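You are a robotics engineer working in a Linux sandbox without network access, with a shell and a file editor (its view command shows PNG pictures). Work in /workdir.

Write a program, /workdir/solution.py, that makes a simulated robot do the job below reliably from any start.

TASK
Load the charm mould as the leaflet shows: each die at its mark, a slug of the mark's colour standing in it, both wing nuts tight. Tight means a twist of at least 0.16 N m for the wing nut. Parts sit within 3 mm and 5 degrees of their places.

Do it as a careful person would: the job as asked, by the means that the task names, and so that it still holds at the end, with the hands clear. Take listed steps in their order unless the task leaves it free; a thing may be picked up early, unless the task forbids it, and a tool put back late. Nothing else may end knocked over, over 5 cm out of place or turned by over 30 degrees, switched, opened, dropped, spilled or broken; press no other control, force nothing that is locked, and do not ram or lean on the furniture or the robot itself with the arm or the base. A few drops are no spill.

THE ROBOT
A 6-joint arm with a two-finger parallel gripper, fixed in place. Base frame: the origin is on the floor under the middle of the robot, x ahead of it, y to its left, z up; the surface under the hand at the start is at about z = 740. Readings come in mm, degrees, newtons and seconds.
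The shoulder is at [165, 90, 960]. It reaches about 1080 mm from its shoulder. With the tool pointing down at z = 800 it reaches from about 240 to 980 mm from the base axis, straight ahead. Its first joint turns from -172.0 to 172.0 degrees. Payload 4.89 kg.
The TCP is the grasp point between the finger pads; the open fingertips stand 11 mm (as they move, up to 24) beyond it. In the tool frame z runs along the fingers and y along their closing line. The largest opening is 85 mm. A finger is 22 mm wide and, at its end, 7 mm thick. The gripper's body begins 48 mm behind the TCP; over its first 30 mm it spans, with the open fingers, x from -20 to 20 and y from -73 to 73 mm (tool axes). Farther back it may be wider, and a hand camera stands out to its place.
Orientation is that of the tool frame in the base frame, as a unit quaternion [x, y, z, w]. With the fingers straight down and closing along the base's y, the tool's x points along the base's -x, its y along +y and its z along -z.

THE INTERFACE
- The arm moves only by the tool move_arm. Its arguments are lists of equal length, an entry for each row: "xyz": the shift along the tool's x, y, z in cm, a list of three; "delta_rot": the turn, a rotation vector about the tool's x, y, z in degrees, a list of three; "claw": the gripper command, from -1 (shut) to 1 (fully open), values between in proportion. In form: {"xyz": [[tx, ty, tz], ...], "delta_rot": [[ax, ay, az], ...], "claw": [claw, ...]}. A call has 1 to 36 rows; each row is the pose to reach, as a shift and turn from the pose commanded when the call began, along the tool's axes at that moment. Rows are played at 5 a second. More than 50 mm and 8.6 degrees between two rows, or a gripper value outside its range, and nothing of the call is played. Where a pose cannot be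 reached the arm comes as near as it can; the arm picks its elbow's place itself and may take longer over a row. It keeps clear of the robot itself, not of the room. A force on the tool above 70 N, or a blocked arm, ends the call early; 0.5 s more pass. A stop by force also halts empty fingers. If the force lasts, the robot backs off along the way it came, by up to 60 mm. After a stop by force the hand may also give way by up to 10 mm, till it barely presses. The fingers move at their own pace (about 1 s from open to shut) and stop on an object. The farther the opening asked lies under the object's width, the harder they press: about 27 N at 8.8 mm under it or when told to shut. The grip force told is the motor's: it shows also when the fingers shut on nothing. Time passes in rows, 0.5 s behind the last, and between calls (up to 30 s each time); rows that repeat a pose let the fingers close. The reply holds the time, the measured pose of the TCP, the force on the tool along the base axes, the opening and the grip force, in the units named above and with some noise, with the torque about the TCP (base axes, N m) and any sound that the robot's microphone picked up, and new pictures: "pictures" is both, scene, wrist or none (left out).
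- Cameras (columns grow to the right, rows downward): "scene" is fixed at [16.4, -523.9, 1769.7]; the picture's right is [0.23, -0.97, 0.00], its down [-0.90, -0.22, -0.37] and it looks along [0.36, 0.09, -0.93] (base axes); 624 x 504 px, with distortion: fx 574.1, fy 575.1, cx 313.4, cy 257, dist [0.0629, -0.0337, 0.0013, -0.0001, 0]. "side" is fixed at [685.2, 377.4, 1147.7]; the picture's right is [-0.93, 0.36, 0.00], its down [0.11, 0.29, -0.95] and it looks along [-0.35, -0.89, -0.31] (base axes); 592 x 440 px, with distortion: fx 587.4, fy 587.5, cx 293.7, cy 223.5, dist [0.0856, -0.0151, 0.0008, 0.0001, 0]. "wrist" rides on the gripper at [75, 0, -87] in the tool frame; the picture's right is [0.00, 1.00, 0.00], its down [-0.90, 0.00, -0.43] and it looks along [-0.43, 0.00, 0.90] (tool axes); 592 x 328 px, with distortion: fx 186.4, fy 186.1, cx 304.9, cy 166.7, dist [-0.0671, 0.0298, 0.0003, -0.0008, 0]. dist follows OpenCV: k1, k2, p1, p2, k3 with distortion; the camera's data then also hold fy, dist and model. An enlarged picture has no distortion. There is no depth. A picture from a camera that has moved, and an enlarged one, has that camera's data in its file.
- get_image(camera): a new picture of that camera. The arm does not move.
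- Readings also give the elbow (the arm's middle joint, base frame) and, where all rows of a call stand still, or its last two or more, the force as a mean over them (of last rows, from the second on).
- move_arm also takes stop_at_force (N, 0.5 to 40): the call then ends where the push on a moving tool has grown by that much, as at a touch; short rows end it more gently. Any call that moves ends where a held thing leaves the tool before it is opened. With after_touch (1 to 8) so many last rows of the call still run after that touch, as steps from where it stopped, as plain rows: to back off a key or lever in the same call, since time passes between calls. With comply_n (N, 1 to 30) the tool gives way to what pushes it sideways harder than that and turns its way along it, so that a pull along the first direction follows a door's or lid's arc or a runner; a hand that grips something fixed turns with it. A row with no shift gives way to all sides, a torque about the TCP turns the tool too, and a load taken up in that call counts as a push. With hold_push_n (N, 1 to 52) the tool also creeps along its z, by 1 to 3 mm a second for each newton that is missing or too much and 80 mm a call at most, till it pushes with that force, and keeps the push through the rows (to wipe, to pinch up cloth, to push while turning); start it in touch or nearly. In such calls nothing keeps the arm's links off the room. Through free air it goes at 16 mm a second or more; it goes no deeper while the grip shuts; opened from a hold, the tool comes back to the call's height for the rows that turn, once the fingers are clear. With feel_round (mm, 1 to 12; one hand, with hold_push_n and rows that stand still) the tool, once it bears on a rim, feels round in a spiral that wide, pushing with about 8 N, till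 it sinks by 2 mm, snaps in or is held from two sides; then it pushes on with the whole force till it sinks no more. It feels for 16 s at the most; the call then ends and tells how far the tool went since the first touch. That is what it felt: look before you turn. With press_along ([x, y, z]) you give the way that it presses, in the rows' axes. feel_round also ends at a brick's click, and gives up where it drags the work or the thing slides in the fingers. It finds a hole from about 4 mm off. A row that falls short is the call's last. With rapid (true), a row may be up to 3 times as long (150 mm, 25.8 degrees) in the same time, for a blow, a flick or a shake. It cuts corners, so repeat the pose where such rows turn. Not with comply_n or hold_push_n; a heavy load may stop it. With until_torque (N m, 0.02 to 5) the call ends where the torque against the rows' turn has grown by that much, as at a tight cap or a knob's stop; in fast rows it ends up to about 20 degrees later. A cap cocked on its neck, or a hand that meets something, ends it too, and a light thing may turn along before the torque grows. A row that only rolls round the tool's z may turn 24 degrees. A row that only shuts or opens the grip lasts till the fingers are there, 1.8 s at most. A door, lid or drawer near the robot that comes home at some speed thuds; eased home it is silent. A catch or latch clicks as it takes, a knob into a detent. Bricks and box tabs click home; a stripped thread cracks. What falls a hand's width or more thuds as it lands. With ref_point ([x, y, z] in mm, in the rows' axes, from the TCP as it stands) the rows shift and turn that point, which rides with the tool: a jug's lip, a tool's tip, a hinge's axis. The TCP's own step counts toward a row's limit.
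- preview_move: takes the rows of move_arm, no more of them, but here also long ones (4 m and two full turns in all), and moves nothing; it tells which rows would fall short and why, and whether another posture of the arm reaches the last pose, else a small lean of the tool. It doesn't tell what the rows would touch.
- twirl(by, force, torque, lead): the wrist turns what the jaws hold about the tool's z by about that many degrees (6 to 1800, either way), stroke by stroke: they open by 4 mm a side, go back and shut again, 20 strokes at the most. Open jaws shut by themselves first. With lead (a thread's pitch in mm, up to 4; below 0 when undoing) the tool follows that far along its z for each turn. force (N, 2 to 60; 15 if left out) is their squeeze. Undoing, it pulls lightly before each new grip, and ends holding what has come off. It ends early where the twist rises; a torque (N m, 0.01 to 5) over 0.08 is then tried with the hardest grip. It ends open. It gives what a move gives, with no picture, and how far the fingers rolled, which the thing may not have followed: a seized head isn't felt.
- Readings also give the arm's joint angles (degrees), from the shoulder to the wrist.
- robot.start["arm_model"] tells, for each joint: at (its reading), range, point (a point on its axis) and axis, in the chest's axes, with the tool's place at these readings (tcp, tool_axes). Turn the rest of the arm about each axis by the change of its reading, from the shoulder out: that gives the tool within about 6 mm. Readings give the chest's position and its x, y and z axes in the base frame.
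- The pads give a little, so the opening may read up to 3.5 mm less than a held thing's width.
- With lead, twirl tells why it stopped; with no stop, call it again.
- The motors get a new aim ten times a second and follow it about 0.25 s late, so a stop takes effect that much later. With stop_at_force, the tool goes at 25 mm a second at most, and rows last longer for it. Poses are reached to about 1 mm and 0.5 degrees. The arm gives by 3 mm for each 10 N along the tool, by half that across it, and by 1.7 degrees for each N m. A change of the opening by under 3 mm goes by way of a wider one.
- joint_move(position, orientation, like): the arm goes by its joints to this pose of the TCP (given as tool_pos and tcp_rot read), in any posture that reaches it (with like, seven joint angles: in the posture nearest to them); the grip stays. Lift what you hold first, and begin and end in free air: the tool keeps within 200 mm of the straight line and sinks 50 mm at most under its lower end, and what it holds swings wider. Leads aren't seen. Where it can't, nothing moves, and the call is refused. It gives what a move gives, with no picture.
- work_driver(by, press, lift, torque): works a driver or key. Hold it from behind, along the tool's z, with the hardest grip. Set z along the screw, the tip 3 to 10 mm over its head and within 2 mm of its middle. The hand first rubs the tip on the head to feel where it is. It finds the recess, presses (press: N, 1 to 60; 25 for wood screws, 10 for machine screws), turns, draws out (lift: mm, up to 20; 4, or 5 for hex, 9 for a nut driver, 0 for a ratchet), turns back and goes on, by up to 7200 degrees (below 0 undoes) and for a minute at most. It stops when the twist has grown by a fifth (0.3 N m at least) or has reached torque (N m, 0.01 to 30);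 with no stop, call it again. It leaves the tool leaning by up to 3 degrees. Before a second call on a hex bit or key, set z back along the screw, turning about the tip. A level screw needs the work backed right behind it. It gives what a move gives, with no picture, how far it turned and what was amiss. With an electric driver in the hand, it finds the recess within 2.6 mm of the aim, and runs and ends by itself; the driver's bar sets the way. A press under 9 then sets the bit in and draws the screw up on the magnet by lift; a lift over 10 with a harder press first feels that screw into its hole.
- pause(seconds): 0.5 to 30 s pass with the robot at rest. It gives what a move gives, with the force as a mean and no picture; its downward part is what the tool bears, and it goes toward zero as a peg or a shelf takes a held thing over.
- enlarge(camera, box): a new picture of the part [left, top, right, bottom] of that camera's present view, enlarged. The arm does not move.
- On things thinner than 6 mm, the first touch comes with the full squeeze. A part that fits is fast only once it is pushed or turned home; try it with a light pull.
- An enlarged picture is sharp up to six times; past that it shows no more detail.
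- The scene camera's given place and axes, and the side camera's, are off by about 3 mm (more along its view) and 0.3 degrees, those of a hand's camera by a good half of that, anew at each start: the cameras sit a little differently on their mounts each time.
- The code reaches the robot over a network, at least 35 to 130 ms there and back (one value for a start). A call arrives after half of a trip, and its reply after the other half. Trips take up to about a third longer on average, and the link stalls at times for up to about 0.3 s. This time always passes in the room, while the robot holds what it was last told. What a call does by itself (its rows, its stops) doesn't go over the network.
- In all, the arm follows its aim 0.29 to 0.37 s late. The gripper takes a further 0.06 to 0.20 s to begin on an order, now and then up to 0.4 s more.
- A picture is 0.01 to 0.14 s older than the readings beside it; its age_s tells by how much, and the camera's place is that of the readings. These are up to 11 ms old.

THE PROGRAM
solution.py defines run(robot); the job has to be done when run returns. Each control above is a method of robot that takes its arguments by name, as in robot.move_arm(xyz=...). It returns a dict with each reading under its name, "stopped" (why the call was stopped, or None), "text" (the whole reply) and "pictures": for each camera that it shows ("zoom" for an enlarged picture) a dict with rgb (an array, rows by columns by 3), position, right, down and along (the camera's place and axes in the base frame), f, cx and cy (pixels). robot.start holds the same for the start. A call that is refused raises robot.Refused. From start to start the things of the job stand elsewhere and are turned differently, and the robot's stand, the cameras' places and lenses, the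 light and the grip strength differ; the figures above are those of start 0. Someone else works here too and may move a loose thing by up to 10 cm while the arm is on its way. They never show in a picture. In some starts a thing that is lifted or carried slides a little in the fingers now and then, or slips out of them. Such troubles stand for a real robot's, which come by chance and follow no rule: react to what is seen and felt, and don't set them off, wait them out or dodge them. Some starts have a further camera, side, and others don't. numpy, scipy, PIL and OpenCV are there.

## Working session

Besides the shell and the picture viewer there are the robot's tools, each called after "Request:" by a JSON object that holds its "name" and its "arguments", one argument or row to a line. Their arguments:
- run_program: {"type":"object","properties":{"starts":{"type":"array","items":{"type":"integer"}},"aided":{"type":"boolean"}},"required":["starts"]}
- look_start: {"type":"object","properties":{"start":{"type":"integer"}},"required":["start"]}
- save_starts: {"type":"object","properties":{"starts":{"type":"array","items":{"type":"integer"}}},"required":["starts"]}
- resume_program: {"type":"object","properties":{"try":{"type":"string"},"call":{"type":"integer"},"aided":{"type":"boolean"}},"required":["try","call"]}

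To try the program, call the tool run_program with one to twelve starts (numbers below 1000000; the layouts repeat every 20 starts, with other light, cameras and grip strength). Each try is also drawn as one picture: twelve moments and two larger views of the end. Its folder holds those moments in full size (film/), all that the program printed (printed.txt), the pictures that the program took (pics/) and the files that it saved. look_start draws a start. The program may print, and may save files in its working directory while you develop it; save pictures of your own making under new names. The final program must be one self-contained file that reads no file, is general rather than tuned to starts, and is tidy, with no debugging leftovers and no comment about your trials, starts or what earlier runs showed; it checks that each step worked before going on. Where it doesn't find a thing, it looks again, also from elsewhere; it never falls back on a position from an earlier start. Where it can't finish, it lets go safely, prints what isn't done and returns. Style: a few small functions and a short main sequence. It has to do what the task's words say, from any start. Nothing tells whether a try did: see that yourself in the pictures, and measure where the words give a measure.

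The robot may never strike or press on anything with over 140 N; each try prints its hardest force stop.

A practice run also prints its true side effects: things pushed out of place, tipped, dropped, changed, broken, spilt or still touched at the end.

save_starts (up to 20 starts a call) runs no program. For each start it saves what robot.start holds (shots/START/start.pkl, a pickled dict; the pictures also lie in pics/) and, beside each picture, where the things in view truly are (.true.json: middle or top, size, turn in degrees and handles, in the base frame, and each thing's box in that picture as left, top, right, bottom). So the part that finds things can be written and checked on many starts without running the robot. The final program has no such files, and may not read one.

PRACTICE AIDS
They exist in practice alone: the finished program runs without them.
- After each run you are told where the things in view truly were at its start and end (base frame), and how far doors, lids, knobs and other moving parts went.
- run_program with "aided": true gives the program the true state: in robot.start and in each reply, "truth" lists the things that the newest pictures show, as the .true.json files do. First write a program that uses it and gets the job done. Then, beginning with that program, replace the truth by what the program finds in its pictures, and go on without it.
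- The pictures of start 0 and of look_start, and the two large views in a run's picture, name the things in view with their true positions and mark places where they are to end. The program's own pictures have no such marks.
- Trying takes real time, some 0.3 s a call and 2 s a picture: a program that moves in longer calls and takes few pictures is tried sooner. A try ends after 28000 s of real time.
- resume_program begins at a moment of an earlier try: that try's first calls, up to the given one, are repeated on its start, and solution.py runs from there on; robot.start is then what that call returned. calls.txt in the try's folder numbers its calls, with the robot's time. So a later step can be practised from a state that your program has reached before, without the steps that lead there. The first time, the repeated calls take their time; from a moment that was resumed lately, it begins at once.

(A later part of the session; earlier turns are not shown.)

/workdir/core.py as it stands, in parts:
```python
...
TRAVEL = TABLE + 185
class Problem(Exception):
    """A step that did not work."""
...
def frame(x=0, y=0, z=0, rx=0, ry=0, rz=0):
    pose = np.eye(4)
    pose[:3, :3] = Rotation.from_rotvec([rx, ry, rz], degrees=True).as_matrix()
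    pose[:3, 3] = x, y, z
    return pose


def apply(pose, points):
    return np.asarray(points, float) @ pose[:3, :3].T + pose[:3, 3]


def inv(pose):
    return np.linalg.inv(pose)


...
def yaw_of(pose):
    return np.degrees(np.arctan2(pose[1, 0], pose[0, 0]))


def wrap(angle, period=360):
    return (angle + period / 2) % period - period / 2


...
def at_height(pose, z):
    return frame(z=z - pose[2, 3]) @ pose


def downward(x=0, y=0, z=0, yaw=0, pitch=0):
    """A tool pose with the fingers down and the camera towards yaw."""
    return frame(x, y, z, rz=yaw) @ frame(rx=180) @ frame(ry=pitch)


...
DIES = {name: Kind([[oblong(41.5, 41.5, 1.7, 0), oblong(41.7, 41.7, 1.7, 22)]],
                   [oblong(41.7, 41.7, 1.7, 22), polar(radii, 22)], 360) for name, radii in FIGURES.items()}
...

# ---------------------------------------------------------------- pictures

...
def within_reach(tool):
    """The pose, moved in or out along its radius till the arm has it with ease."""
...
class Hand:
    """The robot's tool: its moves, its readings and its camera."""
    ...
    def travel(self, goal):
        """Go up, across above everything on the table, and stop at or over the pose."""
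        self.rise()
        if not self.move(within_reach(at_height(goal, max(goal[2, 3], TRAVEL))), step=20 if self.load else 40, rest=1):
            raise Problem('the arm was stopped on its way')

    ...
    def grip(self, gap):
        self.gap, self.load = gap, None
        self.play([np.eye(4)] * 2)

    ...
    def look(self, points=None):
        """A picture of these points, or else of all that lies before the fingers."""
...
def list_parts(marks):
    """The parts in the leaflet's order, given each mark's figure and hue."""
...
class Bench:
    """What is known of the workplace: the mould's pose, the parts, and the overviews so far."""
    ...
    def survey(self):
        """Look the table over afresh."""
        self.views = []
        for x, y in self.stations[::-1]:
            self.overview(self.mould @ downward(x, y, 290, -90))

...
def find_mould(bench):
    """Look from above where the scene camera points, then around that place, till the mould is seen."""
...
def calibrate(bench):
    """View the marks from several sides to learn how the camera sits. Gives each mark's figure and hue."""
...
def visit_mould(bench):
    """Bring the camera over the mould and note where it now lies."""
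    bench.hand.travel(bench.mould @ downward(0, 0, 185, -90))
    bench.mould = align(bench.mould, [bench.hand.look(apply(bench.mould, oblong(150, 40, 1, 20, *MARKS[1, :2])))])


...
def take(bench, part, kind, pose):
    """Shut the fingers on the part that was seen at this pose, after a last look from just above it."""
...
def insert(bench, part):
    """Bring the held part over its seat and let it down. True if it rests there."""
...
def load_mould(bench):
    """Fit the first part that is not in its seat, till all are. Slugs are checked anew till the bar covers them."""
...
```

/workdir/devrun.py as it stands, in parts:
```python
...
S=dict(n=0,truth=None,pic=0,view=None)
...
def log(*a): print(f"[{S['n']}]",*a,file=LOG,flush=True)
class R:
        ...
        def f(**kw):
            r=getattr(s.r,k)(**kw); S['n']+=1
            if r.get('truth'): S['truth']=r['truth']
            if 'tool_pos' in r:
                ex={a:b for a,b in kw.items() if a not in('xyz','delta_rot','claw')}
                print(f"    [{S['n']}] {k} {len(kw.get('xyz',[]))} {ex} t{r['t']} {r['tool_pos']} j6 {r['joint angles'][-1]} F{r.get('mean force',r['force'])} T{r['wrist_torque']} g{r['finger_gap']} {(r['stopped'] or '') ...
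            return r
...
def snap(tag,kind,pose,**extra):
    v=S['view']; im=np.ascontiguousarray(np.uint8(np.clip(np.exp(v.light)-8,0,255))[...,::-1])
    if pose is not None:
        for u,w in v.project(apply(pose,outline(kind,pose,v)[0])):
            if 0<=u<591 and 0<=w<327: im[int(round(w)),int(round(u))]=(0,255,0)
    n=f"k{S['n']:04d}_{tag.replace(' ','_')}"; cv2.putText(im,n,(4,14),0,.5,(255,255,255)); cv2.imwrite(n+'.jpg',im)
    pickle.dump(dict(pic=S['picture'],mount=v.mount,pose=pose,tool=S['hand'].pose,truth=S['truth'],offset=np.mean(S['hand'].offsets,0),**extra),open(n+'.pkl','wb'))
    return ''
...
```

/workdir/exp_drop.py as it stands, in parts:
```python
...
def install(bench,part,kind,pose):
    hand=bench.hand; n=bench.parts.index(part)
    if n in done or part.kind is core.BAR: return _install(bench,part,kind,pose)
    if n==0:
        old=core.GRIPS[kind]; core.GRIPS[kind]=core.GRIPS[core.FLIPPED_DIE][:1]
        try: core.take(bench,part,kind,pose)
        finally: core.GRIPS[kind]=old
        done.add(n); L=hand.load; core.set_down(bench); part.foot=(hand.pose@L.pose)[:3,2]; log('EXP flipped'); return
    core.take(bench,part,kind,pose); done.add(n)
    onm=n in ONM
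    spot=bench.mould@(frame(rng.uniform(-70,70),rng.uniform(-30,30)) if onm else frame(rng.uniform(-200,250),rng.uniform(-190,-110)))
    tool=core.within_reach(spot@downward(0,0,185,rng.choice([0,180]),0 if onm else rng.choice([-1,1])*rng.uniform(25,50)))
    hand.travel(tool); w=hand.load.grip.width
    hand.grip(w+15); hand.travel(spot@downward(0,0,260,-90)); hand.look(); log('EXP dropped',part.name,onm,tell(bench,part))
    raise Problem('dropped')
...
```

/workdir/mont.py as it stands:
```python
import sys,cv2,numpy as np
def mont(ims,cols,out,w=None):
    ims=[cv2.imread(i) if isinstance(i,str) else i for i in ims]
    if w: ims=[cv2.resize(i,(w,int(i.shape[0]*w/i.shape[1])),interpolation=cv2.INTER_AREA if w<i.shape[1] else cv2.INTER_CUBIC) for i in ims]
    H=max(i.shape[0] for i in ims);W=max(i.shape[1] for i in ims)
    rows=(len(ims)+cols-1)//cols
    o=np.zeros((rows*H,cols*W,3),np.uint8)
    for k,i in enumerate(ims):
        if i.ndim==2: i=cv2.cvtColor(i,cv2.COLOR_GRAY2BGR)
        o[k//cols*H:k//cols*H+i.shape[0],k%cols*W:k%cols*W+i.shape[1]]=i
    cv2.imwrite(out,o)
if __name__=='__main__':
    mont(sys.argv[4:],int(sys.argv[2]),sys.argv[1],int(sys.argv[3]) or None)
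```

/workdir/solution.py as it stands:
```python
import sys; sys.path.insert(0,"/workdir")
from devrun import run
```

Request:
{"name": "run_program", "arguments": {
  "starts": [74,79,100,101,102,103,106,109],
  "aided": true
}}

```text
start 74: the program ran to its end; ended at 1595 s after 802 calls; force stops 0; side effects: none; picture: runs/019_start74/film.png
truly, at the start (base frame, mm): flower die middle [672.0, -165.0, 751.0], turned 14.0 degrees; plastic slug middle [396.0, -470.0, 751.0], turned -81.0 degrees; star die middle [538.0, -168.0, 751.0], turned 1.0 degrees; plastic slug middle [477.0, -592.0, 751.0], turned 168.0 degrees; heart die middle [814.0, -339.0, 751.0], turned 21.0 degrees; plastic slug middle [469.0, -649.0, 751.0], turned -120.0 degrees; press bar middle [759.0, -561.0, 749.0], turned -136.0 degrees; die spring middle [446.0, -497.0, 752.0], turned -178.0 degrees; die spring middle [655.0, -592.0, 752.0], turned 18.0 degrees; wing nut middle [503.0, -712.0, 750.0], turned 132.0 degrees; wing nut middle [359.0, -695.0, 750.0], turned -145.0 degrees; mould base middle [600.0, -465.0, 792.0], turned -135.0 degrees; flower centre middle [834.0, -198.0, 746.0], turned -135.0 degrees
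truly, at the end (base frame, mm): flower die middle [645.0, -432.0, 765.0], turned -136.0 degrees; plastic slug middle [646.0, -433.0, 781.0], turned -141.0 degrees; star die middle [605.0, -471.0, 765.0], turned -135.0 degrees; plastic slug middle [607.0, -472.0, 781.0], turned 124.0 degrees; heart die middle [565.0, -511.0, 765.0], turned -135.0 degrees; plastic slug middle [567.0, -512.0, 781.0], turned 123.0 degrees; press bar middle [605.0, -471.0, 801.0], turned -135.0 degrees; die spring middle [534.0, -541.0, 822.0], turned 114.0 degrees; die spring middle [675.0, -400.0, 822.0], turned 112.0 degrees; wing nut middle [534.0, -542.0, 846.0], turned 44.0 degrees; wing nut middle [676.0, -401.0, 846.0], turned 43.0 degrees; mould base middle [600.0, -466.0, 792.0], turned -135.0 degrees; leaflet middle [885.0, -694.0, 873.0], turned -136.0 degrees
heart die: it slipped out of the fingers
heart die: it slipped out of the fingers
heart die: it slipped out of the fingers
heart die: it slipped out of the fingers
left wing nut: it slipped out of the fingers
right wing nut: it is not where it was seen
The mould is loaded.

start 79: the program ran to its end; ended at 1561 s after 752 calls; force stops 0; side effects: none; picture: runs/019_start79/film.png
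truly, at the start (base frame, mm): flower die middle [720.0, -479.0, 751.0], turned 152.0 degrees; plastic slug middle [368.0, -676.0, 751.0], turned -149.0 degrees; star die middle [537.0, -325.0, 751.0], turned 113.0 degrees; plastic slug middle [428.0, -652.0, 751.0], turned 122.0 degrees; heart die middle [740.0, -369.0, 751.0], turned 178.0 degrees; plastic slug middle [354.0, -626.0, 751.0], turned 61.0 degrees; press bar middle [609.0, -649.0, 749.0], turned 35.0 degrees; die spring middle [771.0, -557.0, 752.0], turned -162.0 degrees; die spring middle [392.0, -534.0, 752.0], turned -172.0 degrees; wing nut middle [492.0, -757.0, 750.0], turned 163.0 degrees; wing nut middle [517.0, -813.0, 750.0], turned -113.0 degrees; mould base middle [564.0, -501.0, 792.0], turned -135.0 degrees; flower centre middle [799.0, -234.0, 746.0], turned -135.0 degrees; ladybird middle [848.0, -283.0, 746.0], turned -105.0 degrees; flower centre middle [848.0, -184.0, 746.0], turned -135.0 degrees
truly, at the end (base frame, mm): flower die middle [609.0, -467.0, 765.0], turned -135.0 degrees; plastic slug middle [608.0, -468.0, 781.0], turned 150.0 degrees; star die middle [570.0, -507.0, 765.0], turned -135.0 degrees; plastic slug middle [570.0, -507.0, 781.0], turned 61.0 degrees; heart die middle [530.0, -546.0, 765.0], turned -135.0 degrees; plastic slug middle [529.0, -547.0, 781.0], turned -12.0 degrees; press bar middle [570.0, -507.0, 801.0], turned -135.0 degrees; die spring middle [499.0, -578.0, 822.0], turned 34.0 degrees; die spring middle [641.0, -436.0, 822.0], turned 127.0 degrees; wing nut middle [640.0, -436.0, 846.0], turned -134.0 degrees; wing nut middle [499.0, -578.0, 846.0], turned -137.0 degrees; mould base middle [564.0, -502.0, 792.0], turned -135.0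 degrees; leaflet middle [811.0, -733.0, 873.0], turned -131.0 degrees
flower die: it slipped out of the fingers
star die: it slipped out of the fingers
The mould is loaded.

start 100: the program ran to its end; ended at 1147 s after 573 calls; force stops 0; side effects: none; picture: runs/019_start100/film.png
truly, at the start (base frame, mm): flower die middle [517.0, -247.0, 751.0], turned 94.0 degrees; plastic slug middle [153.0, -655.0, 751.0], turned 39.0 degrees; star die middle [415.0, -305.0, 751.0], turned -2.0 degrees; plastic slug middle [351.0, -483.0, 751.0], turned 57.0 degrees; heart die middle [625.0, -276.0, 751.0], turned 141.0 degrees; plastic slug middle [300.0, -667.0, 751.0], turned -18.0 degrees; press bar middle [383.0, -704.0, 749.0], turned -148.0 degrees; die spring middle [252.0, -795.0, 752.0], turned 132.0 degrees; die spring middle [293.0, -525.0, 752.0], turned -62.0 degrees; wing nut middle [370.0, -867.0, 750.0], turned -48.0 degrees; wing nut middle [167.0, -618.0, 750.0], turned -37.0 degrees; mould base middle [423.0, -501.0, 792.0], turned -135.0 degrees
truly, at the end (base frame, mm): flower die middle [467.0, -468.0, 765.0], turned -135.0 degrees; plastic slug middle [467.0, -468.0, 781.0], turned 10.0 degrees; star die middle [427.0, -507.0, 765.0], turned -135.0 degrees; plastic slug middle [428.0, -508.0, 781.0], turned -3.0 degrees; heart die middle [389.0, -547.0, 765.0], turned -135.0 degrees; plastic slug middle [389.0, -547.0, 781.0], turned -78.0 degrees; press bar middle [428.0, -508.0, 801.0], turned 45.0 degrees; die spring middle [499.0, -437.0, 822.0], turned 87.0 degrees; die spring middle [358.0, -578.0, 822.0], turned -136.0 degrees; wing nut middle [357.0, -578.0, 846.0], turned -140.0 degrees; wing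 nut middle [499.0, -436.0, 846.0], turned -136.0 degrees; mould base middle [423.0, -502.0, 792.0], turned -135.0 degrees; leaflet middle [636.0, -713.0, 873.0], turned -135.0 degrees
right wing nut: it slipped out of the fingers
The mould is loaded.

start 101: the program ran to its end; ended at 1253 s after 622 calls; force stops 0; side effects: none; picture: runs/019_start101/film.png
truly, at the start (base frame, mm): flower die middle [791.0, -393.0, 751.0], turned -26.0 degrees; plastic slug middle [298.0, -639.0, 751.0], turned -172.0 degrees; star die middle [702.0, -324.0, 751.0], turned -20.0 degrees; plastic slug middle [536.0, -713.0, 751.0], turned 116.0 degrees; heart die middle [791.0, -495.0, 751.0], turned 85.0 degrees; plastic slug middle [475.0, -714.0, 751.0], turned 104.0 degrees; press bar middle [660.0, -630.0, 749.0], turned -111.0 degrees; die spring middle [402.0, -537.0, 752.0], turned 137.0 degrees; die spring middle [526.0, -433.0, 752.0], turned 15.0 degrees; wing nut middle [433.0, -887.0, 750.0], turned 0.0 degrees; wing nut middle [433.0, -684.0, 750.0], turned 30.0 degrees; mould base middle [529.0, -536.0, 792.0], turned -135.0 degrees
truly, at the end (base frame, mm): flower die middle [573.0, -502.0, 765.0], turned -135.0 degrees; plastic slug middle [573.0, -502.0, 781.0], turned 128.0 degrees; star die middle [534.0, -542.0, 765.0], turned -135.0 degrees; plastic slug middle [534.0, -542.0, 781.0], turned 41.0 degrees; heart die middle [495.0, -581.0, 765.0], turned -135.0 degrees; plastic slug middle [494.0, -583.0, 781.0], turned 44.0 degrees; press bar middle [534.0, -542.0, 801.0], turned -135.0 degrees; die spring middle [605.0, -471.0, 822.0], turned 65.0 degrees; die spring middle [463.0, -613.0, 822.0], turned -69.0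 degrees; wing nut middle [464.0, -613.0, 846.0], turned -133.0 degrees; wing nut middle [605.0, -471.0, 846.0], turned 46.0 degrees; mould base middle [529.0, -537.0, 792.0], turned -135.0 degrees; leaflet middle [707.0, -846.0, 873.0], turned -134.0 degrees
The mould is loaded.

start 102: the program ran to its end; ended at 1131 s after 575 calls; force stops 0; side effects: none; picture: runs/019_start102/film.png
truly, at the start (base frame, mm): flower die middle [545.0, 344.0, 751.0], turned -5.0 degrees; plastic slug middle [665.0, -240.0, 751.0], turned 164.0 degrees; star die middle [392.0, 184.0, 751.0], turned 119.0 degrees; plastic slug middle [714.0, -37.0, 751.0], turned -170.0 degrees; heart die middle [684.0, 293.0, 751.0], turned 90.0 degrees; plastic slug middle [611.0, -135.0, 751.0], turned 66.0 degrees; press bar middle [659.0, 64.0, 749.0], turned -89.0 degrees; die spring middle [751.0, -14.0, 752.0], turned -87.0 degrees; die spring middle [737.0, -212.0, 752.0], turned 158.0 degrees; wing nut middle [697.0, -130.0, 750.0], turned -134.0 degrees; wing nut middle [656.0, -306.0, 750.0], turned -146.0 degrees; flower centre middle [530.0, 400.0, 746.0], turned -90.0 degrees; flower centre middle [530.0, 470.0, 746.0], turned -90.0 degrees; flower centre middle [530.0, 540.0, 746.0], turned -90.0 degrees; ladybird middle [600.0, 400.0, 746.0], turned -60.0 degrees; flower centre middle [600.0, 470.0, 746.0], turned -90.0 degrees
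truly, at the end (base frame, mm): flower die middle [561.0, 100.0, 765.0], turned -90.0 degrees; plastic slug middle [562.0, 99.0, 781.0], turned 44.0 degrees; star die middle [561.0, 45.0, 765.0], turned -90.0 degrees; plastic slug middle [561.0, 44.0, 781.0], turned 100.0 degrees; heart die middle [561.0, -12.0, 765.0], turned -90.0 degrees; plastic slug middle [562.0, -12.0, 781.0], turned 36.0 degrees; press bar middle [561.0, 44.0, 801.0], turned -90.0 degrees; die spring middle [561.0, -55.0, 822.0], turned 140.0 degrees; die spring middle [561.0, 144.0, 822.0], turned -126.0 degrees; wing nut middle [561.0, 144.0, 846.0], turned -91.0 degrees; wing nut middle [561.0, -56.0, 846.0], turned 89.0 degrees; mould base middle [554.0, 44.0, 792.0], turned -90.0 degrees; leaflet middle [909.0, 80.0, 873.0], turned -91.0 degrees
The mould is loaded.

start 103: the program ran to its end; ended at 1073 s after 559 calls; force stops 0; side effects: none; picture: runs/019_start103/film.png
truly, at the start (base frame, mm): flower die middle [464.0, 229.0, 751.0], turned -41.0 degrees; plastic slug middle [443.0, -171.0, 751.0], turned 32.0 degrees; star die middle [422.0, 32.0, 751.0], turned -94.0 degrees; plastic slug middle [486.0, -21.0, 751.0], turned -169.0 degrees; heart die middle [590.0, 250.0, 751.0], turned 138.0 degrees; plastic slug middle [479.0, -63.0, 751.0], turned -109.0 degrees; press bar middle [706.0, 45.0, 749.0], turned -90.0 degrees; die spring middle [709.0, -121.0, 752.0], turned 130.0 degrees; die spring middle [646.0, 161.0, 752.0], turned 67.0 degrees; wing nut middle [670.0, -177.0, 750.0], turned -43.0 degrees; wing nut middle [693.0, -290.0, 750.0], turned -149.0 degrees; mould base middle [553.0, 45.0, 792.0], turned -90.0 degrees
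truly, at the end (base frame, mm): flower die middle [560.0, 101.0, 765.0], turned -90.0 degrees; plastic slug middle [561.0, 102.0, 781.0], turned 28.0 degrees; star die middle [561.0, 46.0, 765.0], turned -90.0 degrees; plastic slug middle [562.0, 45.0, 781.0], turned 101.0 degrees; heart die middle [561.0, -10.0, 765.0], turned -90.0 degrees; plastic slug middle [561.0, -11.0, 781.0], turned 161.0 degrees; press bar middle [560.0, 45.0, 801.0], turned -90.0 degrees; die spring middle [560.0, -54.0, 822.0], turned 67.0 degrees; die spring middle [560.0, 145.0, 822.0], turned 155.0 degrees; wing nut middle [560.0, 145.0, 846.0], turned 89.0 degrees; wing nut middle [561.0, -55.0, 846.0], turned 90.0 degrees; mould base middle [554.0, 45.0, 792.0], turned -90.0 degrees; leaflet middle [898.0, 111.0, 873.0], turned -91.0 degrees
flower die: it slipped out of the fingers
The mould is loaded.

start 106: the program ran to its end; ended at 1200 s after 620 calls; force stops 0; side effects: none; picture: runs/019_start106/film.png
truly, at the start (base frame, mm): flower die middle [491.0, -255.0, 751.0], turned 162.0 degrees; plastic slug middle [226.0, -578.0, 751.0], turned 150.0 degrees; star die middle [359.0, -287.0, 751.0], turned 85.0 degrees; plastic slug middle [258.0, -637.0, 751.0], turned -48.0 degrees; heart die middle [665.0, -411.0, 751.0], turned 0.0 degrees; plastic slug middle [329.0, -339.0, 751.0], turned 3.0 degrees; press bar middle [484.0, -630.0, 749.0], turned -139.0 degrees; die spring middle [366.0, -609.0, 752.0], turned 131.0 degrees; die spring middle [640.0, -508.0, 752.0], turned -58.0 degrees; wing nut middle [282.0, -783.0, 750.0], turned 73.0 degrees; wing nut middle [329.0, -725.0, 750.0], turned 2.0 degrees
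truly, at the end (base frame, mm): flower die middle [503.0, -432.0, 765.0], turned -135.0 degrees; plastic slug middle [502.0, -432.0, 781.0], turned 106.0 degrees; star die middle [463.0, -472.0, 765.0], turned -135.0 degrees; plastic slug middle [464.0, -472.0, 781.0], turned -108.0 degrees; heart die middle [424.0, -511.0, 765.0], turned -135.0 degrees; plastic slug middle [425.0, -512.0, 781.0], turned -41.0 degrees; press bar middle [463.0, -471.0, 801.0], turned -135.0 degrees; die spring middle [392.0, -542.0, 822.0], turned 109.0 degrees; die spring middle [533.0, -400.0, 822.0], turned -147.0 degrees; wing nut middle [393.0, -542.0, 846.0], turned 44.0 degrees; wing nut middle [534.0, -401.0, 846.0], turned -136.0 degrees; mould base middle [458.0, -467.0, 792.0], turned -135.0 degrees; leaflet middle [660.0, -750.0, 873.0], turned -143.0 degrees
right wing nut: it is not where it was seen
The mould is loaded.

start 109: the program ran to its end; ended at 1097 s after 534 calls; force stops 0; side effects: none; picture: runs/019_start109/film.png
truly, at the start (base frame, mm): flower die middle [546.0, -269.0, 751.0], turned -76.0 degrees; plastic slug middle [431.0, -600.0, 751.0], turned -98.0 degrees; star die middle [634.0, -240.0, 751.0], turned -115.0 degrees; plastic slug middle [469.0, -662.0, 751.0], turned 52.0 degrees; heart die middle [673.0, -303.0, 751.0], turned -18.0 degrees; plastic slug middle [392.0, -485.0, 751.0], turned -3.0 degrees; press bar middle [671.0, -573.0, 749.0], turned -128.0 degrees; die spring middle [565.0, -583.0, 752.0], turned -111.0 degrees; die spring middle [425.0, -670.0, 752.0], turned 167.0 degrees; wing nut middle [395.0, -803.0, 750.0], turned -170.0 degrees; wing nut middle [363.0, -717.0, 750.0], turned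 68.0 degrees; flower centre middle [764.0, -198.0, 746.0], turned -135.0 degrees; flower centre middle [813.0, -148.0, 746.0], turned -135.0 degrees; mould base middle [529.0, -465.0, 792.0], turned -135.0 degrees; ladybird middle [813.0, -247.0, 746.0], turned -105.0 degrees
truly, at the end (base frame, mm): flower die middle [574.0, -431.0, 765.0], turned -135.0 degrees; plastic slug middle [574.0, -432.0, 781.0], turned -113.0 degrees; star die middle [534.0, -471.0, 765.0], turned -135.0 degrees; plastic slug middle [534.0, -472.0, 781.0], turned 44.0 degrees; heart die middle [495.0, -510.0, 765.0], turned -135.0 degrees; plastic slug middle [495.0, -511.0, 781.0], turned -63.0 degrees; press bar middle [534.0, -470.0, 801.0], turned -135.0 degrees; die spring middle [605.0, -400.0, 822.0], turned 172.0 degrees; die spring middle [464.0, -541.0, 822.0], turned 167.0 degrees; wing nut middle [464.0, -541.0, 846.0], turned 40.0 degrees; wing nut middle [605.0, -400.0, 846.0], turned -140.0 degrees; mould base middle [530.0, -466.0, 792.0], turned -135.0 degrees; leaflet middle [769.0, -708.0, 873.0], turned -139.0 degrees
The mould is loaded.
```

```bash
cd /workdir; python3 ev.py runs/019_start74 0 400; for s in 74 79 100 103; do grep -h "end real" runs/019_start$s/log.txt; done
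```

```text
[42] find flower die DIE truth flower die d=[0.34 -0.23 0.32] yaw -0.0 tilt 0 sc [1.11, 0.42, 0.47]
    w42 tips 9 fits True roll -41 stretch 522 lean 0 at [-264. -161. -1.]
   [72] is_seated flower die True
[75] find star die DIE truth star die d=[-0.64 0.1 0.34] yaw -0.0 tilt 0 sc [1.06, 0.62, 0.38]
    w42 tips 9 fits True roll -36 stretch 391 lean 0 at [-167. -255. -1.]
   [95] is_seated star die True
[98] find heart die DIE truth heart die d=[0.2 -0.05 0.36] yaw 0.6 tilt 0 sc [1.21, 0.41, 0.5]
    w42 tips 15 fits True roll -55 stretch 718 lean 0 at [-241. 62. -1.]
  ! [108] mv 4 {} t184.8 [812.3, -339.6, 924.1] j6 -55.0 F[0.0, -0.8, 0.0] T[0.01, 0.0, 0.02] g0.0 stopped in row 4: the held thing left the tool; the com
   [109] insert PROBLEM it slipped out of the fingers
[123] find heart die DIE truth heart die d=[0.11 0.23 0.36] yaw 0.1 tilt 0 sc [1.2, 0.41, 0.5]
    w42 tips 9 fits False roll 36 stretch 717 lean 0 at [-238. 63. -1.]
  ! [133] mv 16 {} t227.2 [687.0, -260.5, 924.8] j6 -58.3 F[-0.6, 0.1, 0.9] T[0.0, 0.01, 0.0] g0.1 stopped in row 14: the held thing left the tool; the co
   [134] set_down PROBLEM it slipped out of the fingers
[158] find heart die FLIPPED_DIE truth heart die d=[-0.29 0.04 0.36] yaw 0.1 tilt 180 sc [0.3, 1.06, 0.41]
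    w42 tips 5 fits False roll 27 stretch 497 lean 40 at [-142. -280. -1.]
   [173] set_down None
[200] find heart die FALLEN_DIE truth heart die d=[-0.04 -0.01 0.14] yaw -174.9 tilt 90 sc [0.33, 0.4, 0.8]
    w42 tips 10 fits False roll -64 stretch 585 lean 40 at [-209. -166. -1.]
  ! [210] mv 10 {'stop_at_force': 8} t376.8 [554.0, -277.6, 887.6] j6 -105.6 F[0.1, -0.6, -0.5] T[0.02, -0.01, -0.01] g0.0 stopped in row 4: the held thin
   [211] set_down PROBLEM it slipped out of the fingers
[227] find heart die DIE truth heart die d=[0.54 -0.15 0.34] yaw 0.5 tilt 0 sc [1.09, 0.45, 0.43]
    w42 tips 9 fits True roll -23 stretch 444 lean 0 at [-53. -163. -1.]
  ! [235] mv 3 {} t418.5 [522.2, -313.5, 792.2] j6 -23.4 F[0.1, -0.2, -0.2] T[0.0, 0.01, 0.01] g0.2 stopped in row 3: the held thing left the tool; the co
   [236] insert PROBLEM it slipped out of the fingers
[252] find heart die DIE truth heart die d=[0.84 0.21 0.37] yaw 0.7 tilt 0 sc [1.12, 0.47, 0.44]
    w42 tips 9 fits True roll -25 stretch 445 lean 0 at [-54. -162. -1.]
   [273] is_seated heart die True
[276] find slug for the flower SLUG truth plastic slug d=[0.57 -0.02 0.37] yaw 0.0 tilt 0 sc [1.06, 0.54]
    w14 tips 9 fits True roll 7 stretch 465 lean 0 at [147. -141. -1.]
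[303] find slug for the star SLUG truth plastic slug d=[1.05 0.09 0.37] yaw 0.0 tilt 0 sc [1.01, 0.82]
    w14 tips 9 fits True roll 25 stretch 614 lean 0 at [175. 3. -1.]
[338] find slug for the heart SLUG truth plastic slug d=[0.79 0.04 0.38] yaw 0.0 tilt 0 sc [1.05, 0.74]
    w14 tips 9 fits True roll -53 stretch 657 lean 0 at [221. 37. -1.]
[368] find press bar BAR truth press bar d=[0.46 0.4 0.39] yaw 0.1 tilt 0 sc [1.01]
    w36 tips 4 fits True roll 89 stretch 788 lean 0 at [-46. 180. -1.]
   [397] is_seated press bar True
[400] find left spring SPRING truth die spring d=[0.55 -0.36 0.88] yaw 0.0 tilt 0 sc [1.05, 0.53]
    w20 tips 7 fits True roll -9 stretch 730 lean 0 at [50. 129. -1.]
[802] end real 1506 cpu 294
[752] end real 1412 cpu 237
[573] end real 1060 cpu 135
[559] end real 944 cpu 87
```

```bash
cd /workdir; grep -h -i "slip" runs/0{0,1}[0-79]_*/printed.txt | sed 's/for the .*:/:/; s/left \|right \|flower \|star \|heart //' | sort | uniq -c | sort -rn | head -20; ls runs | wc -l; for d in runs/01[5679]_*; do echo $d $(grep -c "left the tool" $d/log.txt) ; done | awk '$2>0' | tr '\n' ';'; grep -h "left the tool" runs/01[0-79]_*/log.txt | sed 's/F\[.*//' | cut -c1-120
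```

```text
     11 die: it slipped out of the fingers
      2 wing nut: it slipped out of the fingers
      2 wing nut 2: it slipped out of the fingers
      1 spring 1: it slipped out of the fingers
      1 press bar: it slipped out of the fingers
53
runs/015_start40 3;runs/015_start56 1;runs/015_start59 2;runs/017_start68 1;runs/017_start74 1;runs/019_start100 1;runs/019_start103 1;runs/019_start74 4;runs/019_start79 2;    [298] move_arm 8 {} t379.8 [597.8, -153.4, 927.0] j6 51.9 
    [80] move_arm 3 {} t125.9 [465.2, 144.6, 791.7] j6 81.4 
    [294] move_arm 4 {} t454.1 [524.5, -244.1, 802.0] j6 -12.3 
    [552] move_arm 16 {'hold_push_n': 3} t949.8 [358.0, -577.0, 869.9] j6 77.0 
    [553] move_arm 3 {} t951.8 [359.1, -579.1, 890.9] j6 76.6 
    [554] move_arm 1 {} t952.5 [359.0, -579.2, 891.2] j6 76.6 
    [507] move_arm 2 {} t867.8 [429.1, -577.5, 892.7] j6 -24.1 
    [55] move_arm 4 {} t82.8 [709.6, -529.9, 925.2] j6 -21.6 
    [114] move_arm 3 {} t187.6 [537.3, -323.1, 791.4] j6 19.3 
    [214] move_arm 4 {} t358.8 [576.0, -557.1, 792.4] j6 -96.5 
    [49] move_arm 4 {} t72.6 [674.2, -166.3, 926.2] j6 -42.1 
    [409] move_arm 9 {'stop_at_force': 8} t800.9 [201.2, -562.5, 885.3] j6 49.2 
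    [49] move_arm 4 {} t77.3 [463.8, 229.9, 924.7] j6 54.3 
    [108] move_arm 4 {} t184.8 [812.3, -339.6, 924.1] j6 -55.0 
    [133] move_arm 16 {} t227.2 [687.0, -260.5, 924.8] j6 -58.3 
    [210] move_arm 10 {'stop_at_force': 8} t376.8 [554.0, -277.6, 887.6] j6 -105.6 
    [235] move_arm 3 {} t418.5 [522.2, -313.5, 792.2] j6 -23.4 
    [46] move_arm 4 {} t74.4 [719.3, -479.2, 923.9] j6 -17.4 
    [158] move_arm 4 {} t305.9 [536.5, -324.2, 798.4] j6 18.8 
```

```bash
cd /workdir; cat > exp2.py <<'EOF'
"dev experiment: drop parts where a slip might put them, then let the program recover"
import sys; sys.path.insert(0,"/workdir")
import devrun, core
from devrun import *
done=set(); rng=None
_install=core.install
def tell(bench,part):
    nm=part.name if 'die' in part.name else {core.SLUG:'slug',core.SPRING:'spring',core.NUT:'nut',core.BAR:'bar'}[part.kind]
    return [(apply(inv(bench.mould),t['centre']).round().tolist(),t['tilt'],round(float(wrap(t['yaw']-yaw_of(bench.mould))))) for t in S['truth'] if nm in t['name'] and (t['tilt']>5 or t['centre'][2]>756 or nm=='bar' or 'die' in nm)]
def install(bench,part,kind,pose):
    hand=bench.hand; n=bench.parts.index(part)
    if n in done or n not in PLAN: return _install(bench,part,kind,pose)
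    core.take(bench,part,kind,pose); done.add(n); how=PLAN[n]; L=hand.load
    tool=at_height(L.tool(bench.mould@part.seat),TRAVEL)
    if how=='near':
        way=(pose-tool)[:2,3]; way/=np.linalg.norm(way); tool=frame(*way*rng.uniform(8,55))@tool
    if how=='table':
        tool=core.within_reach(bench.mould@downward(rng.uniform(-200,250),rng.uniform(-190,-110),185,rng.choice([0,180]),rng.choice([-1,1])*rng.uniform(10,45)))
    hand.travel(tool); w=L.grip.width
    hand.grip(w+10); hand.travel(tool@frame(z=-80)); S['view']=hand.look(); log('EXP dropped',part.name,how,tell(bench,part)); snap('drop '+part.name,part.kind,None,mould=bench.mould,table=hand.table)
    raise Problem('dropped')
core.install=install
_screw=core.screw
core.screw=lambda b,p,t:None
def main(robot):
    global rng,PLAN
    bench=core.Bench(core.Hand(robot)); rng=np.random.default_rng(int(robot.start['pictures']['wrist']['rgb'].sum()))
    PLAN={n:rng.choice(['seat','near','near','table']) for n in range(11) if rng.random()<0.8}
    bench.mould=core.find_mould(bench); bench.parts=core.list_parts(core.calibrate(bench)); bench.survey()
    gave=0
    while gave<3:
        try: core.load_mould(bench); break
        except Problem as p:
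            gave+=1
            part=next(p for p in bench.parts if not p.seated); print('GIVE UP',p); core.visit_mould(bench); log('GIVE UP',p,tell(bench,part)); snap('giveup '+part.name,part.kind,None,mould=bench.mould,table=bench.hand.table); part.seated=True
            if part.kind in core.DIES.values(): bench.parts[bench.parts.index(part)+3].seated=True; 
            if part.kind is core.SLUG or part.kind in core.DIES.values(): core.is_seated=lambda b,p,f=core.is_seated,q=bench.parts[bench.parts.index(part)%3+3]:p is q or f(b,p)
            if part.kind is core.BAR: break
def run(robot): devrun.run(robot,main)
EOF
printf 'import sys; sys.path.insert(0,"/workdir")\nfrom exp2 import run\n' > exp2sol.py; cp core.py solution.py; python3 -c "import solution"; awk 'length>120' core.py
```

```text
            + [Part(f'{side} wing nut', [NUT, *FALLEN_NUTS], (110, 45, 0.05, 0.3), 16, frame(x, MIDLINE, 103, rz=-5), 104)
    costs = bench.clutter(np.array([apply(tool, points) for tool in tools]), weights) + bench.clutter(np.array(rooms), 0.2)
```

Request:
{"name": "run_program", "arguments": {
  "starts": [200,205,211,216]
}}

```text
start 200: the program ran to its end; ended at 1357 s after 696 calls; force stops 0; side effects: none; picture: runs/020_start200/film.png
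truly, at the start (base frame, mm): flower die middle [517.0, -247.0, 751.0], turned 94.0 degrees; plastic slug middle [153.0, -655.0, 751.0], turned 39.0 degrees; star die middle [415.0, -305.0, 751.0], turned -2.0 degrees; plastic slug middle [351.0, -483.0, 751.0], turned 57.0 degrees; heart die middle [625.0, -276.0, 751.0], turned 141.0 degrees; plastic slug middle [300.0, -667.0, 751.0], turned -18.0 degrees; press bar middle [383.0, -704.0, 749.0], turned -148.0 degrees; die spring middle [252.0, -795.0, 752.0], turned 132.0 degrees; die spring middle [293.0, -525.0, 752.0], turned -62.0 degrees; wing nut middle [370.0, -867.0, 750.0], turned -48.0 degrees; wing nut middle [167.0, -618.0, 750.0], turned -37.0 degrees; flower centre middle [658.0, -233.0, 746.0], turned -135.0 degrees; flower centre middle [707.0, -184.0, 746.0], turned -135.0 degrees; flower centre middle [757.0, -134.0, 746.0], turned -135.0 degrees; ladybird middle [707.0, -283.0, 746.0], turned -105.0 degrees; flower centre middle [757.0, -233.0, 746.0], turned -135.0 degrees
truly, at the end (base frame, mm): flower die middle [467.0, -467.0, 765.0], turned -135.0 degrees; plastic slug middle [467.0, -467.0, 781.0], turned 11.0 degrees; star die middle [428.0, -506.0, 765.0], turned -135.0 degrees; plastic slug middle [427.0, -507.0, 781.0], turned -10.0 degrees; heart die middle [388.0, -546.0, 765.0], turned -135.0 degrees; plastic slug middle [388.0, -545.0, 781.0], turned -102.0 degrees; press bar middle [428.0, -507.0, 801.0], turned 45.0 degrees; die spring middle [358.0, -578.0, 822.0], turned 79.0 degrees; die spring middle [499.0, -436.0, 822.0], turned -136.0 degrees; wing nut middle [357.0, -578.0, 846.0], turned -138.0 degrees; wing nut middle [499.0, -436.0, 846.0], turned -137.0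 degrees; mould base middle [423.0, -502.0, 792.0], turned -135.0 degrees; leaflet middle [636.0, -713.0, 873.0], turned -135.0 degrees
slug for the star: it is not where it was seen
slug for the heart: it slipped out of the fingers
slug for the heart: it slipped out of the fingers
right wing nut: it slipped out of the fingers
The mould is loaded.

start 205: the program ran to its end; ended at 1173 s after 612 calls; force stops 0; side effects: none; picture: runs/020_start205/film.png
truly, at the start (base frame, mm): flower die middle [593.0, 267.0, 751.0], turned -162.0 degrees; plastic slug middle [493.0, -44.0, 751.0], turned -82.0 degrees; star die middle [519.0, 222.0, 751.0], turned 108.0 degrees; plastic slug middle [732.0, -136.0, 751.0], turned -48.0 degrees; heart die middle [698.0, 357.0, 751.0], turned 64.0 degrees; plastic slug middle [467.0, 13.0, 751.0], turned -87.0 degrees; press bar middle [746.0, 51.0, 749.0], turned -93.0 degrees; die spring middle [511.0, -148.0, 752.0], turned -168.0 degrees; die spring middle [568.0, -101.0, 752.0], turned -157.0 degrees; wing nut middle [675.0, -183.0, 750.0], turned -102.0 degrees; wing nut middle [625.0, -227.0, 750.0], turned 30.0 degrees; flower centre middle [580.0, 450.0, 746.0], turned -90.0 degrees; flower centre middle [580.0, 520.0, 746.0], turned -90.0 degrees; ladybird middle [650.0, 450.0, 746.0], turned -60.0 degrees; flower centre middle [580.0, 590.0, 746.0], turned -90.0 degrees; flower centre middle [650.0, 520.0, 746.0], turned -90.0 degrees
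truly, at the end (base frame, mm): flower die middle [611.0, 151.0, 765.0], turned -90.0 degrees; plastic slug middle [611.0, 152.0, 781.0], turned 22.0 degrees; star die middle [611.0, 95.0, 765.0], turned -90.0 degrees; plastic slug middle [611.0, 94.0, 781.0], turned -108.0 degrees; heart die middle [611.0, 39.0, 765.0], turned -90.0 degrees; plastic slug middle [611.0, 38.0, 781.0], turned -162.0 degrees; press bar middle [610.0, 95.0, 801.0], turned 90.0 degrees; die spring middle [610.0, -5.0, 822.0], turned 131.0 degrees; die spring middle [610.0, 195.0, 822.0], turned -54.0 degrees; wing nut middle [611.0, 195.0, 846.0], turned 88.0 degrees; wing nut middle [611.0, -5.0, 846.0], turned -90.0 degrees; mould base middle [604.0, 95.0, 792.0], turned -90.0 degrees; leaflet middle [923.0, 39.0, 873.0], turned -89.0 degrees
The mould is loaded.

start 211: the program ran to its end; ended at 1242 s after 701 calls; force stops 0; side effects: none; picture: runs/020_start211/film.png
truly, at the start (base frame, mm): flower die middle [639.0, 195.0, 751.0], turned -12.0 degrees; plastic slug middle [622.0, -244.0, 751.0], turned 116.0 degrees; star die middle [539.0, 249.0, 751.0], turned -96.0 degrees; plastic slug middle [570.0, -218.0, 751.0], turned -10.0 degrees; heart die middle [733.0, 285.0, 751.0], turned 162.0 degrees; plastic slug middle [442.0, -73.0, 751.0], turned 28.0 degrees; press bar middle [762.0, 77.0, 749.0], turned -102.0 degrees; die spring middle [621.0, -179.0, 752.0], turned 62.0 degrees; die spring middle [534.0, -288.0, 752.0], turned -39.0 degrees; wing nut middle [688.0, -145.0, 750.0], turned -18.0 degrees; wing nut middle [654.0, -335.0, 750.0], turned -81.0 degrees; mould base middle [603.0, -5.0, 792.0], turned -90.0 degrees
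truly, at the end (base frame, mm): flower die middle [610.0, 52.0, 765.0], turned -90.0 degrees; plastic slug middle [611.0, 52.0, 781.0], turned 46.0 degrees; star die middle [610.0, -5.0, 765.0], turned -90.0 degrees; plastic slug middle [610.0, -5.0, 781.0], turned -105.0 degrees; heart die middle [610.0, -60.0, 765.0], turned -90.0 degrees; plastic slug middle [611.0, -61.0, 781.0], turned -17.0 degrees; press bar middle [728.0, 84.0, 749.0], turned -101.0 degrees; die spring middle [621.0, -179.0, 752.0], turned 62.0 degrees; die spring middle [534.0, -288.0, 752.0], turned -39.0 degrees; wing nut middle [688.0, -145.0, 750.0], turned -18.0 degrees; wing nut middle [654.0, -335.0, 750.0], turned -81.0 degrees; mould base middle [603.0, -5.0, 792.0], turned -90.0 degrees; leaflet middle [951.0, 85.0, 873.0], turned -92.0 degrees; tall stem middle [800.0, 303.0, 818.0], turned -90.0 degrees; flower centre middle [580.0, 350.0, 746.0], turned -90.0 degrees; ladybird middle [650.0, 350.0, 746.0], turned -60.0 degrees
heart die: it slipped out of the fingers
heart die: it slipped out of the fingers
heart die: it slipped out of the fingers
press bar: it slipped out of the fingers
press bar: it is not where it was seen
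press bar: it is not where it was seen
press bar: it is not where it was seen
press bar: it is not where it was seen
press bar: it is not where it was seen
press bar: it is not where it was seen
press bar: it is not where it was seen
press bar: it is not where it was seen
press bar: it is not where it was seen
press bar: it is not where it was seen
press bar: it is not where it was seen
Not done: the press bar could not be fitted. Not fitted: press bar, left spring, right spring, left wing nut, right wing nut

start 216: the program ran to its end; ended at 1190 s after 613 calls; force stops 0; side effects: none; picture: runs/020_start216/film.png
truly, at the start (base frame, mm): flower die middle [642.0, -311.0, 751.0], turned 43.0 degrees; plastic slug middle [382.0, -735.0, 751.0], turned -32.0 degrees; star die middle [454.0, -312.0, 751.0], turned -4.0 degrees; plastic slug middle [436.0, -649.0, 751.0], turned -172.0 degrees; heart die middle [673.0, -576.0, 751.0], turned -23.0 degrees; plastic slug middle [305.0, -666.0, 751.0], turned 165.0 degrees; press bar middle [544.0, -670.0, 749.0], turned -117.0 degrees; die spring middle [397.0, -821.0, 752.0], turned -66.0 degrees; die spring middle [378.0, -446.0, 752.0], turned -141.0 degrees; wing nut middle [347.0, -592.0, 750.0], turned 44.0 degrees; wing nut middle [201.0, -660.0, 750.0], turned -95.0 degrees; mould base middle [494.0, -501.0, 792.0], turned -135.0 degrees
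truly, at the end (base frame, mm): flower die middle [539.0, -467.0, 765.0], turned -135.0 degrees; plastic slug middle [538.0, -468.0, 781.0], turned -109.0 degrees; star die middle [499.0, -506.0, 765.0], turned -135.0 degrees; plastic slug middle [499.0, -507.0, 781.0], turned 142.0 degrees; heart die middle [460.0, -546.0, 765.0], turned -135.0 degrees; plastic slug middle [460.0, -546.0, 781.0], turned 90.0 degrees; press bar middle [500.0, -507.0, 801.0], turned -135.0 degrees; die spring middle [429.0, -577.0, 822.0], turned -158.0 degrees; die spring middle [571.0, -436.0, 822.0], turned 157.0 degrees; wing nut middle [570.0, -436.0, 846.0], turned 40.0 degrees; wing nut middle [429.0, -577.0, 846.0], turned -134.0 degrees; mould base middle [494.0, -501.0, 792.0], turned -135.0 degrees; leaflet middle [673.0, -789.0, 873.0], turned -133.0 degrees
The mould is loaded.
```

```bash
cd /workdir; ls runs/020_start211/pics | wc -l; ls runs/020_start211/pics | tail -24 | tr '\n' ' '; tail -42 runs/020_start211/calls.txt | cut -c1-170
```

```text
636
738_zoom.json 738_zoom.png 739_zoom.json 739_zoom.png 743_zoom.json 743_zoom.png 747_zoom.json 747_zoom.png 749_zoom.json 749_zoom.png 751_zoom.json 751_zoom.png 753_zoom.json 753_zoom.png 755_zoom.json 755_zoom.png 756_zoom.json 756_zoom.png 757_zoom.json 757_zoom.png 758_zoom.json 758_zoom.png 759_zoom.json 759_zoom.png 660 1173.6 s enlarge
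661 1173.7 s enlarge
662 1173.8 s enlarge
663 1174.0 s enlarge
664 1174.1 s enlarge
665 1176.3 s move_arm
666 1176.3 s enlarge
667 1180.3 s enlarge
668 1180.8 s enlarge
669 1181.2 s enlarge
670 1183.7 s move_arm
671 1183.7 s enlarge
672 1191.0 s move_arm
673 1191.0 s enlarge
674 1198.1 s move_arm
675 1198.1 s enlarge
676 1202.1 s enlarge
677 1205.0 s move_arm
678 1205.0 s enlarge
679 1209.7 s enlarge
680 1215.1 s move_arm
681 1216.7 s move_arm
682 1222.1 s move_arm
683 1222.1 s enlarge
684 1223.9 s move_arm
685 1225.2 s move_arm
686 1229.1 s move_arm
687 1229.2 s enlarge
688 1231.5 s move_arm
689 1231.5 s enlarge
690 1234.5 s move_arm
691 1234.6 s enlarge
692 1236.5 s move_arm
693 1236.6 s enlarge
694 1238.8 s move_arm
695 1238.8 s enlarge
696 1239.0 s enlarge
697 1239.2 s enlarge
698 1239.3 s enlarge
699 1239.4 s enlarge
700 1240.8 s move_arm
701 1241.9 s move_arm
```

View /workdir/runs/020_start211/film.png

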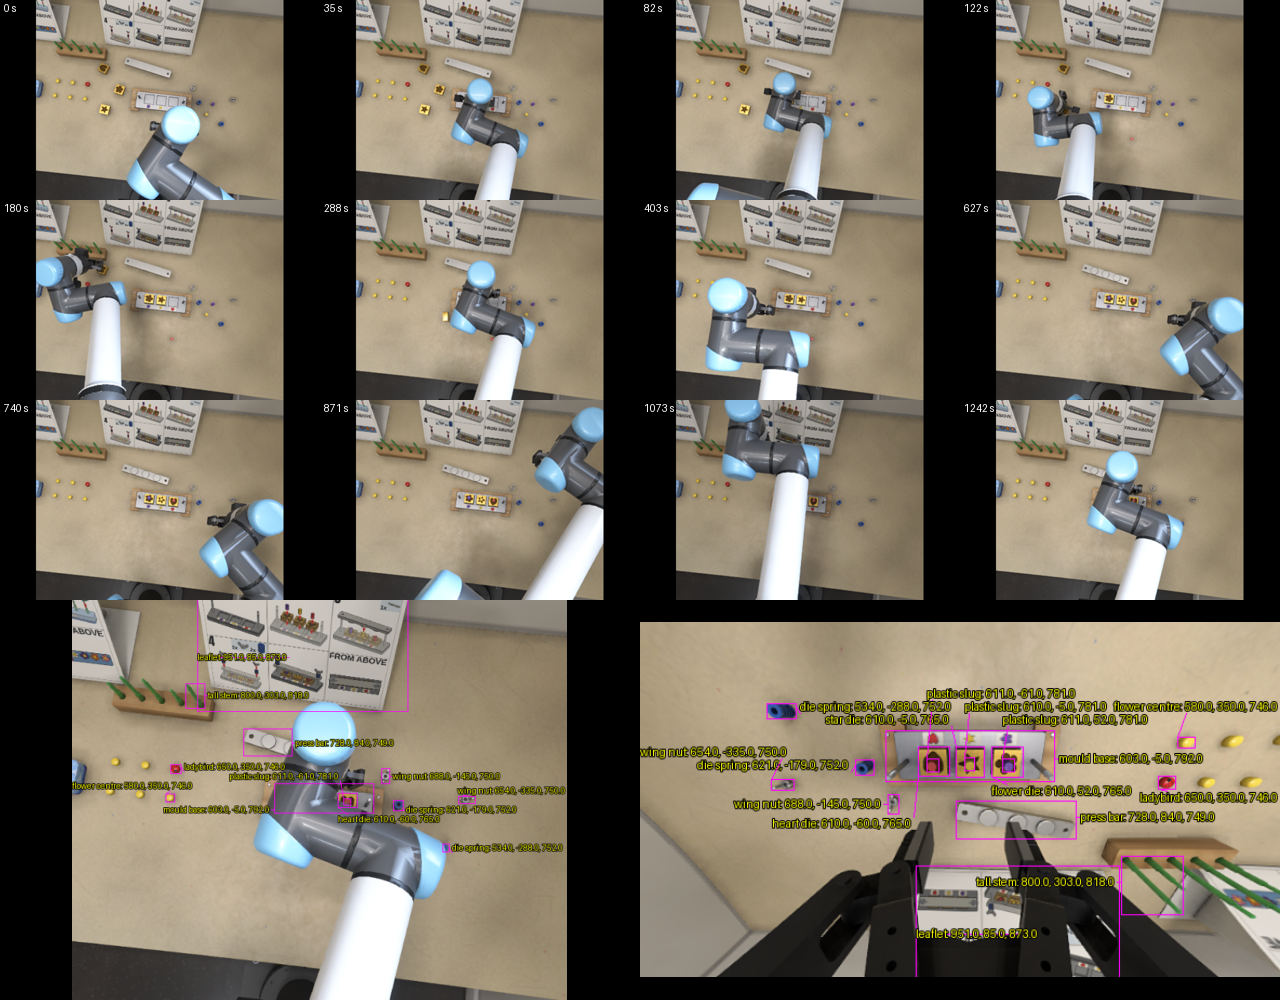

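```bash
cd /workdir; grep -n "" runs/020_start211/calls.txt | sed -n '395,440p' | cut -d: -f2- | tr '\n' ';'; echo; ls *.py | tr '\n' ' '; cat tl.py | head -50
```

```text
395 715.9 s move_arm;396 715.9 s enlarge;397 719.0 s move_arm;398 719.0 s enlarge;399 721.2 s move_arm;400 721.2 s enlarge;401 723.4 s move_arm;402 723.5 s enlarge;403 723.6 s enlarge;404 723.8 s enlarge;405 723.9 s enlarge;406 724.0 s enlarge;407 726.3 s move_arm;408 726.4 s enlarge;409 730.1 s enlarge;410 730.6 s enlarge;411 731.0 s enlarge;412 733.5 s move_arm;413 733.6 s enlarge;414 740.0 s move_arm;415 740.0 s enlarge;416 746.8 s move_arm;417 746.8 s enlarge;418 753.5 s move_arm;419 753.6 s enlarge;420 758.0 s enlarge;421 760.3 s move_arm;422 765.9 s move_arm;423 766.8 s move_arm;424 766.9 s enlarge;425 768.6 s move_arm;426 769.9 s move_arm;427 772.8 s move_arm;428 772.9 s enlarge;429 774.9 s move_arm;430 774.9 s enlarge;431 777.9 s move_arm;432 777.9 s enlarge;433 779.9 s move_arm;434 780.0 s enlarge;435 782.2 s move_arm;436 782.3 s enlarge;437 782.5 s enlarge;438 782.6 s enlarge;439 782.7 s enlarge;440 782.9 s enlarge;
collect.py core.py core_v1.py dev.py devrun.py devsol.py ed.py ev.py exp2.py exp2sol.py exp_drop.py find0.py geo.py hooks.py mont.py rep.py sight.py solution.py t1.py t10.py t11.py t12.py t13.py t14.py t15.py t16.py t17.py t18.py t2.py t20.py t21.py t22.py t23.py t24.py t25.py t26.py t27.py t3.py t4.py t5.py t6.py t7.py t8.py t9.py tl.py truth0.py from core import *
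import core,pickle,glob,time
from mont import mont
np.set_printoptions(precision=2,suppress=True,linewidth=200)
def load(f): return pickle.load(open(f if f.endswith('.pkl') else f+'.pkl','rb'))
def draw(view,items,rgb=None,k=1):
    im=np.ascontiguousarray(np.uint8(np.clip(np.exp(view.light)-8,0,255))[...,::-1])
    im=cv2.resize(im,None,fx=k,fy=k,interpolation=cv2.INTER_CUBIC)
    for kind,pose,*s in items:
        p,_=outline(kind,pose,view)
        uv=(view.project(apply(pose,p))+.5)*k-.5
        for u,v in uv:
            if 0<=u<im.shape[1]-1 and 0<=v<im.shape[0]-1: im[int(round(v)),int(round(u))]=(0,255,0)
        if s: cv2.putText(im,s[0] if isinstance(s[0],str) else f'{s[0]:.2f}',tuple(int(x) for x in np.clip(uv.min(0),[0,12],[540*k,320*k])),0,.45,(255,255,255))
    return im
def kind_of(n):
    return DIES[n.split()[0]] if n.endswith(' die') else {'slug':SLUG,'spring':SPRING,'bar':BAR,'nut':NUT}.get(n.split()[-1])
def tpose(t): return frame(*t['centre'][:2],740,rz=t['yaw'])
import json
def pic(f):
    f=f.replace('.png','').replace('.json',''); c=json.load(open(f+'.json')); c['rgb']=cv2.imread(f+'.png')[...,::-1]; return c
import re
def runinfo(d):
    l=[x for x in open(d+'/log.txt') if ' calibrate ' in x][0]
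    a=re.findall(r'\[([-\d. e]+)\]',l[l.index(')]')+2:])
    marks=eval(l[l.index('[(',5):l.index(')]')+2])
    return frame(*map(float,a[0].split())),frame(*map(float,a[1].split())),marks
def mkbench(d,seated=()):
    mould,mount,marks=runinfo(d); b=Bench(None); b.mould=mould; b.parts=list_parts(marks)
    for p in b.parts: p.seated=p.name in seated
    return b,mount
```

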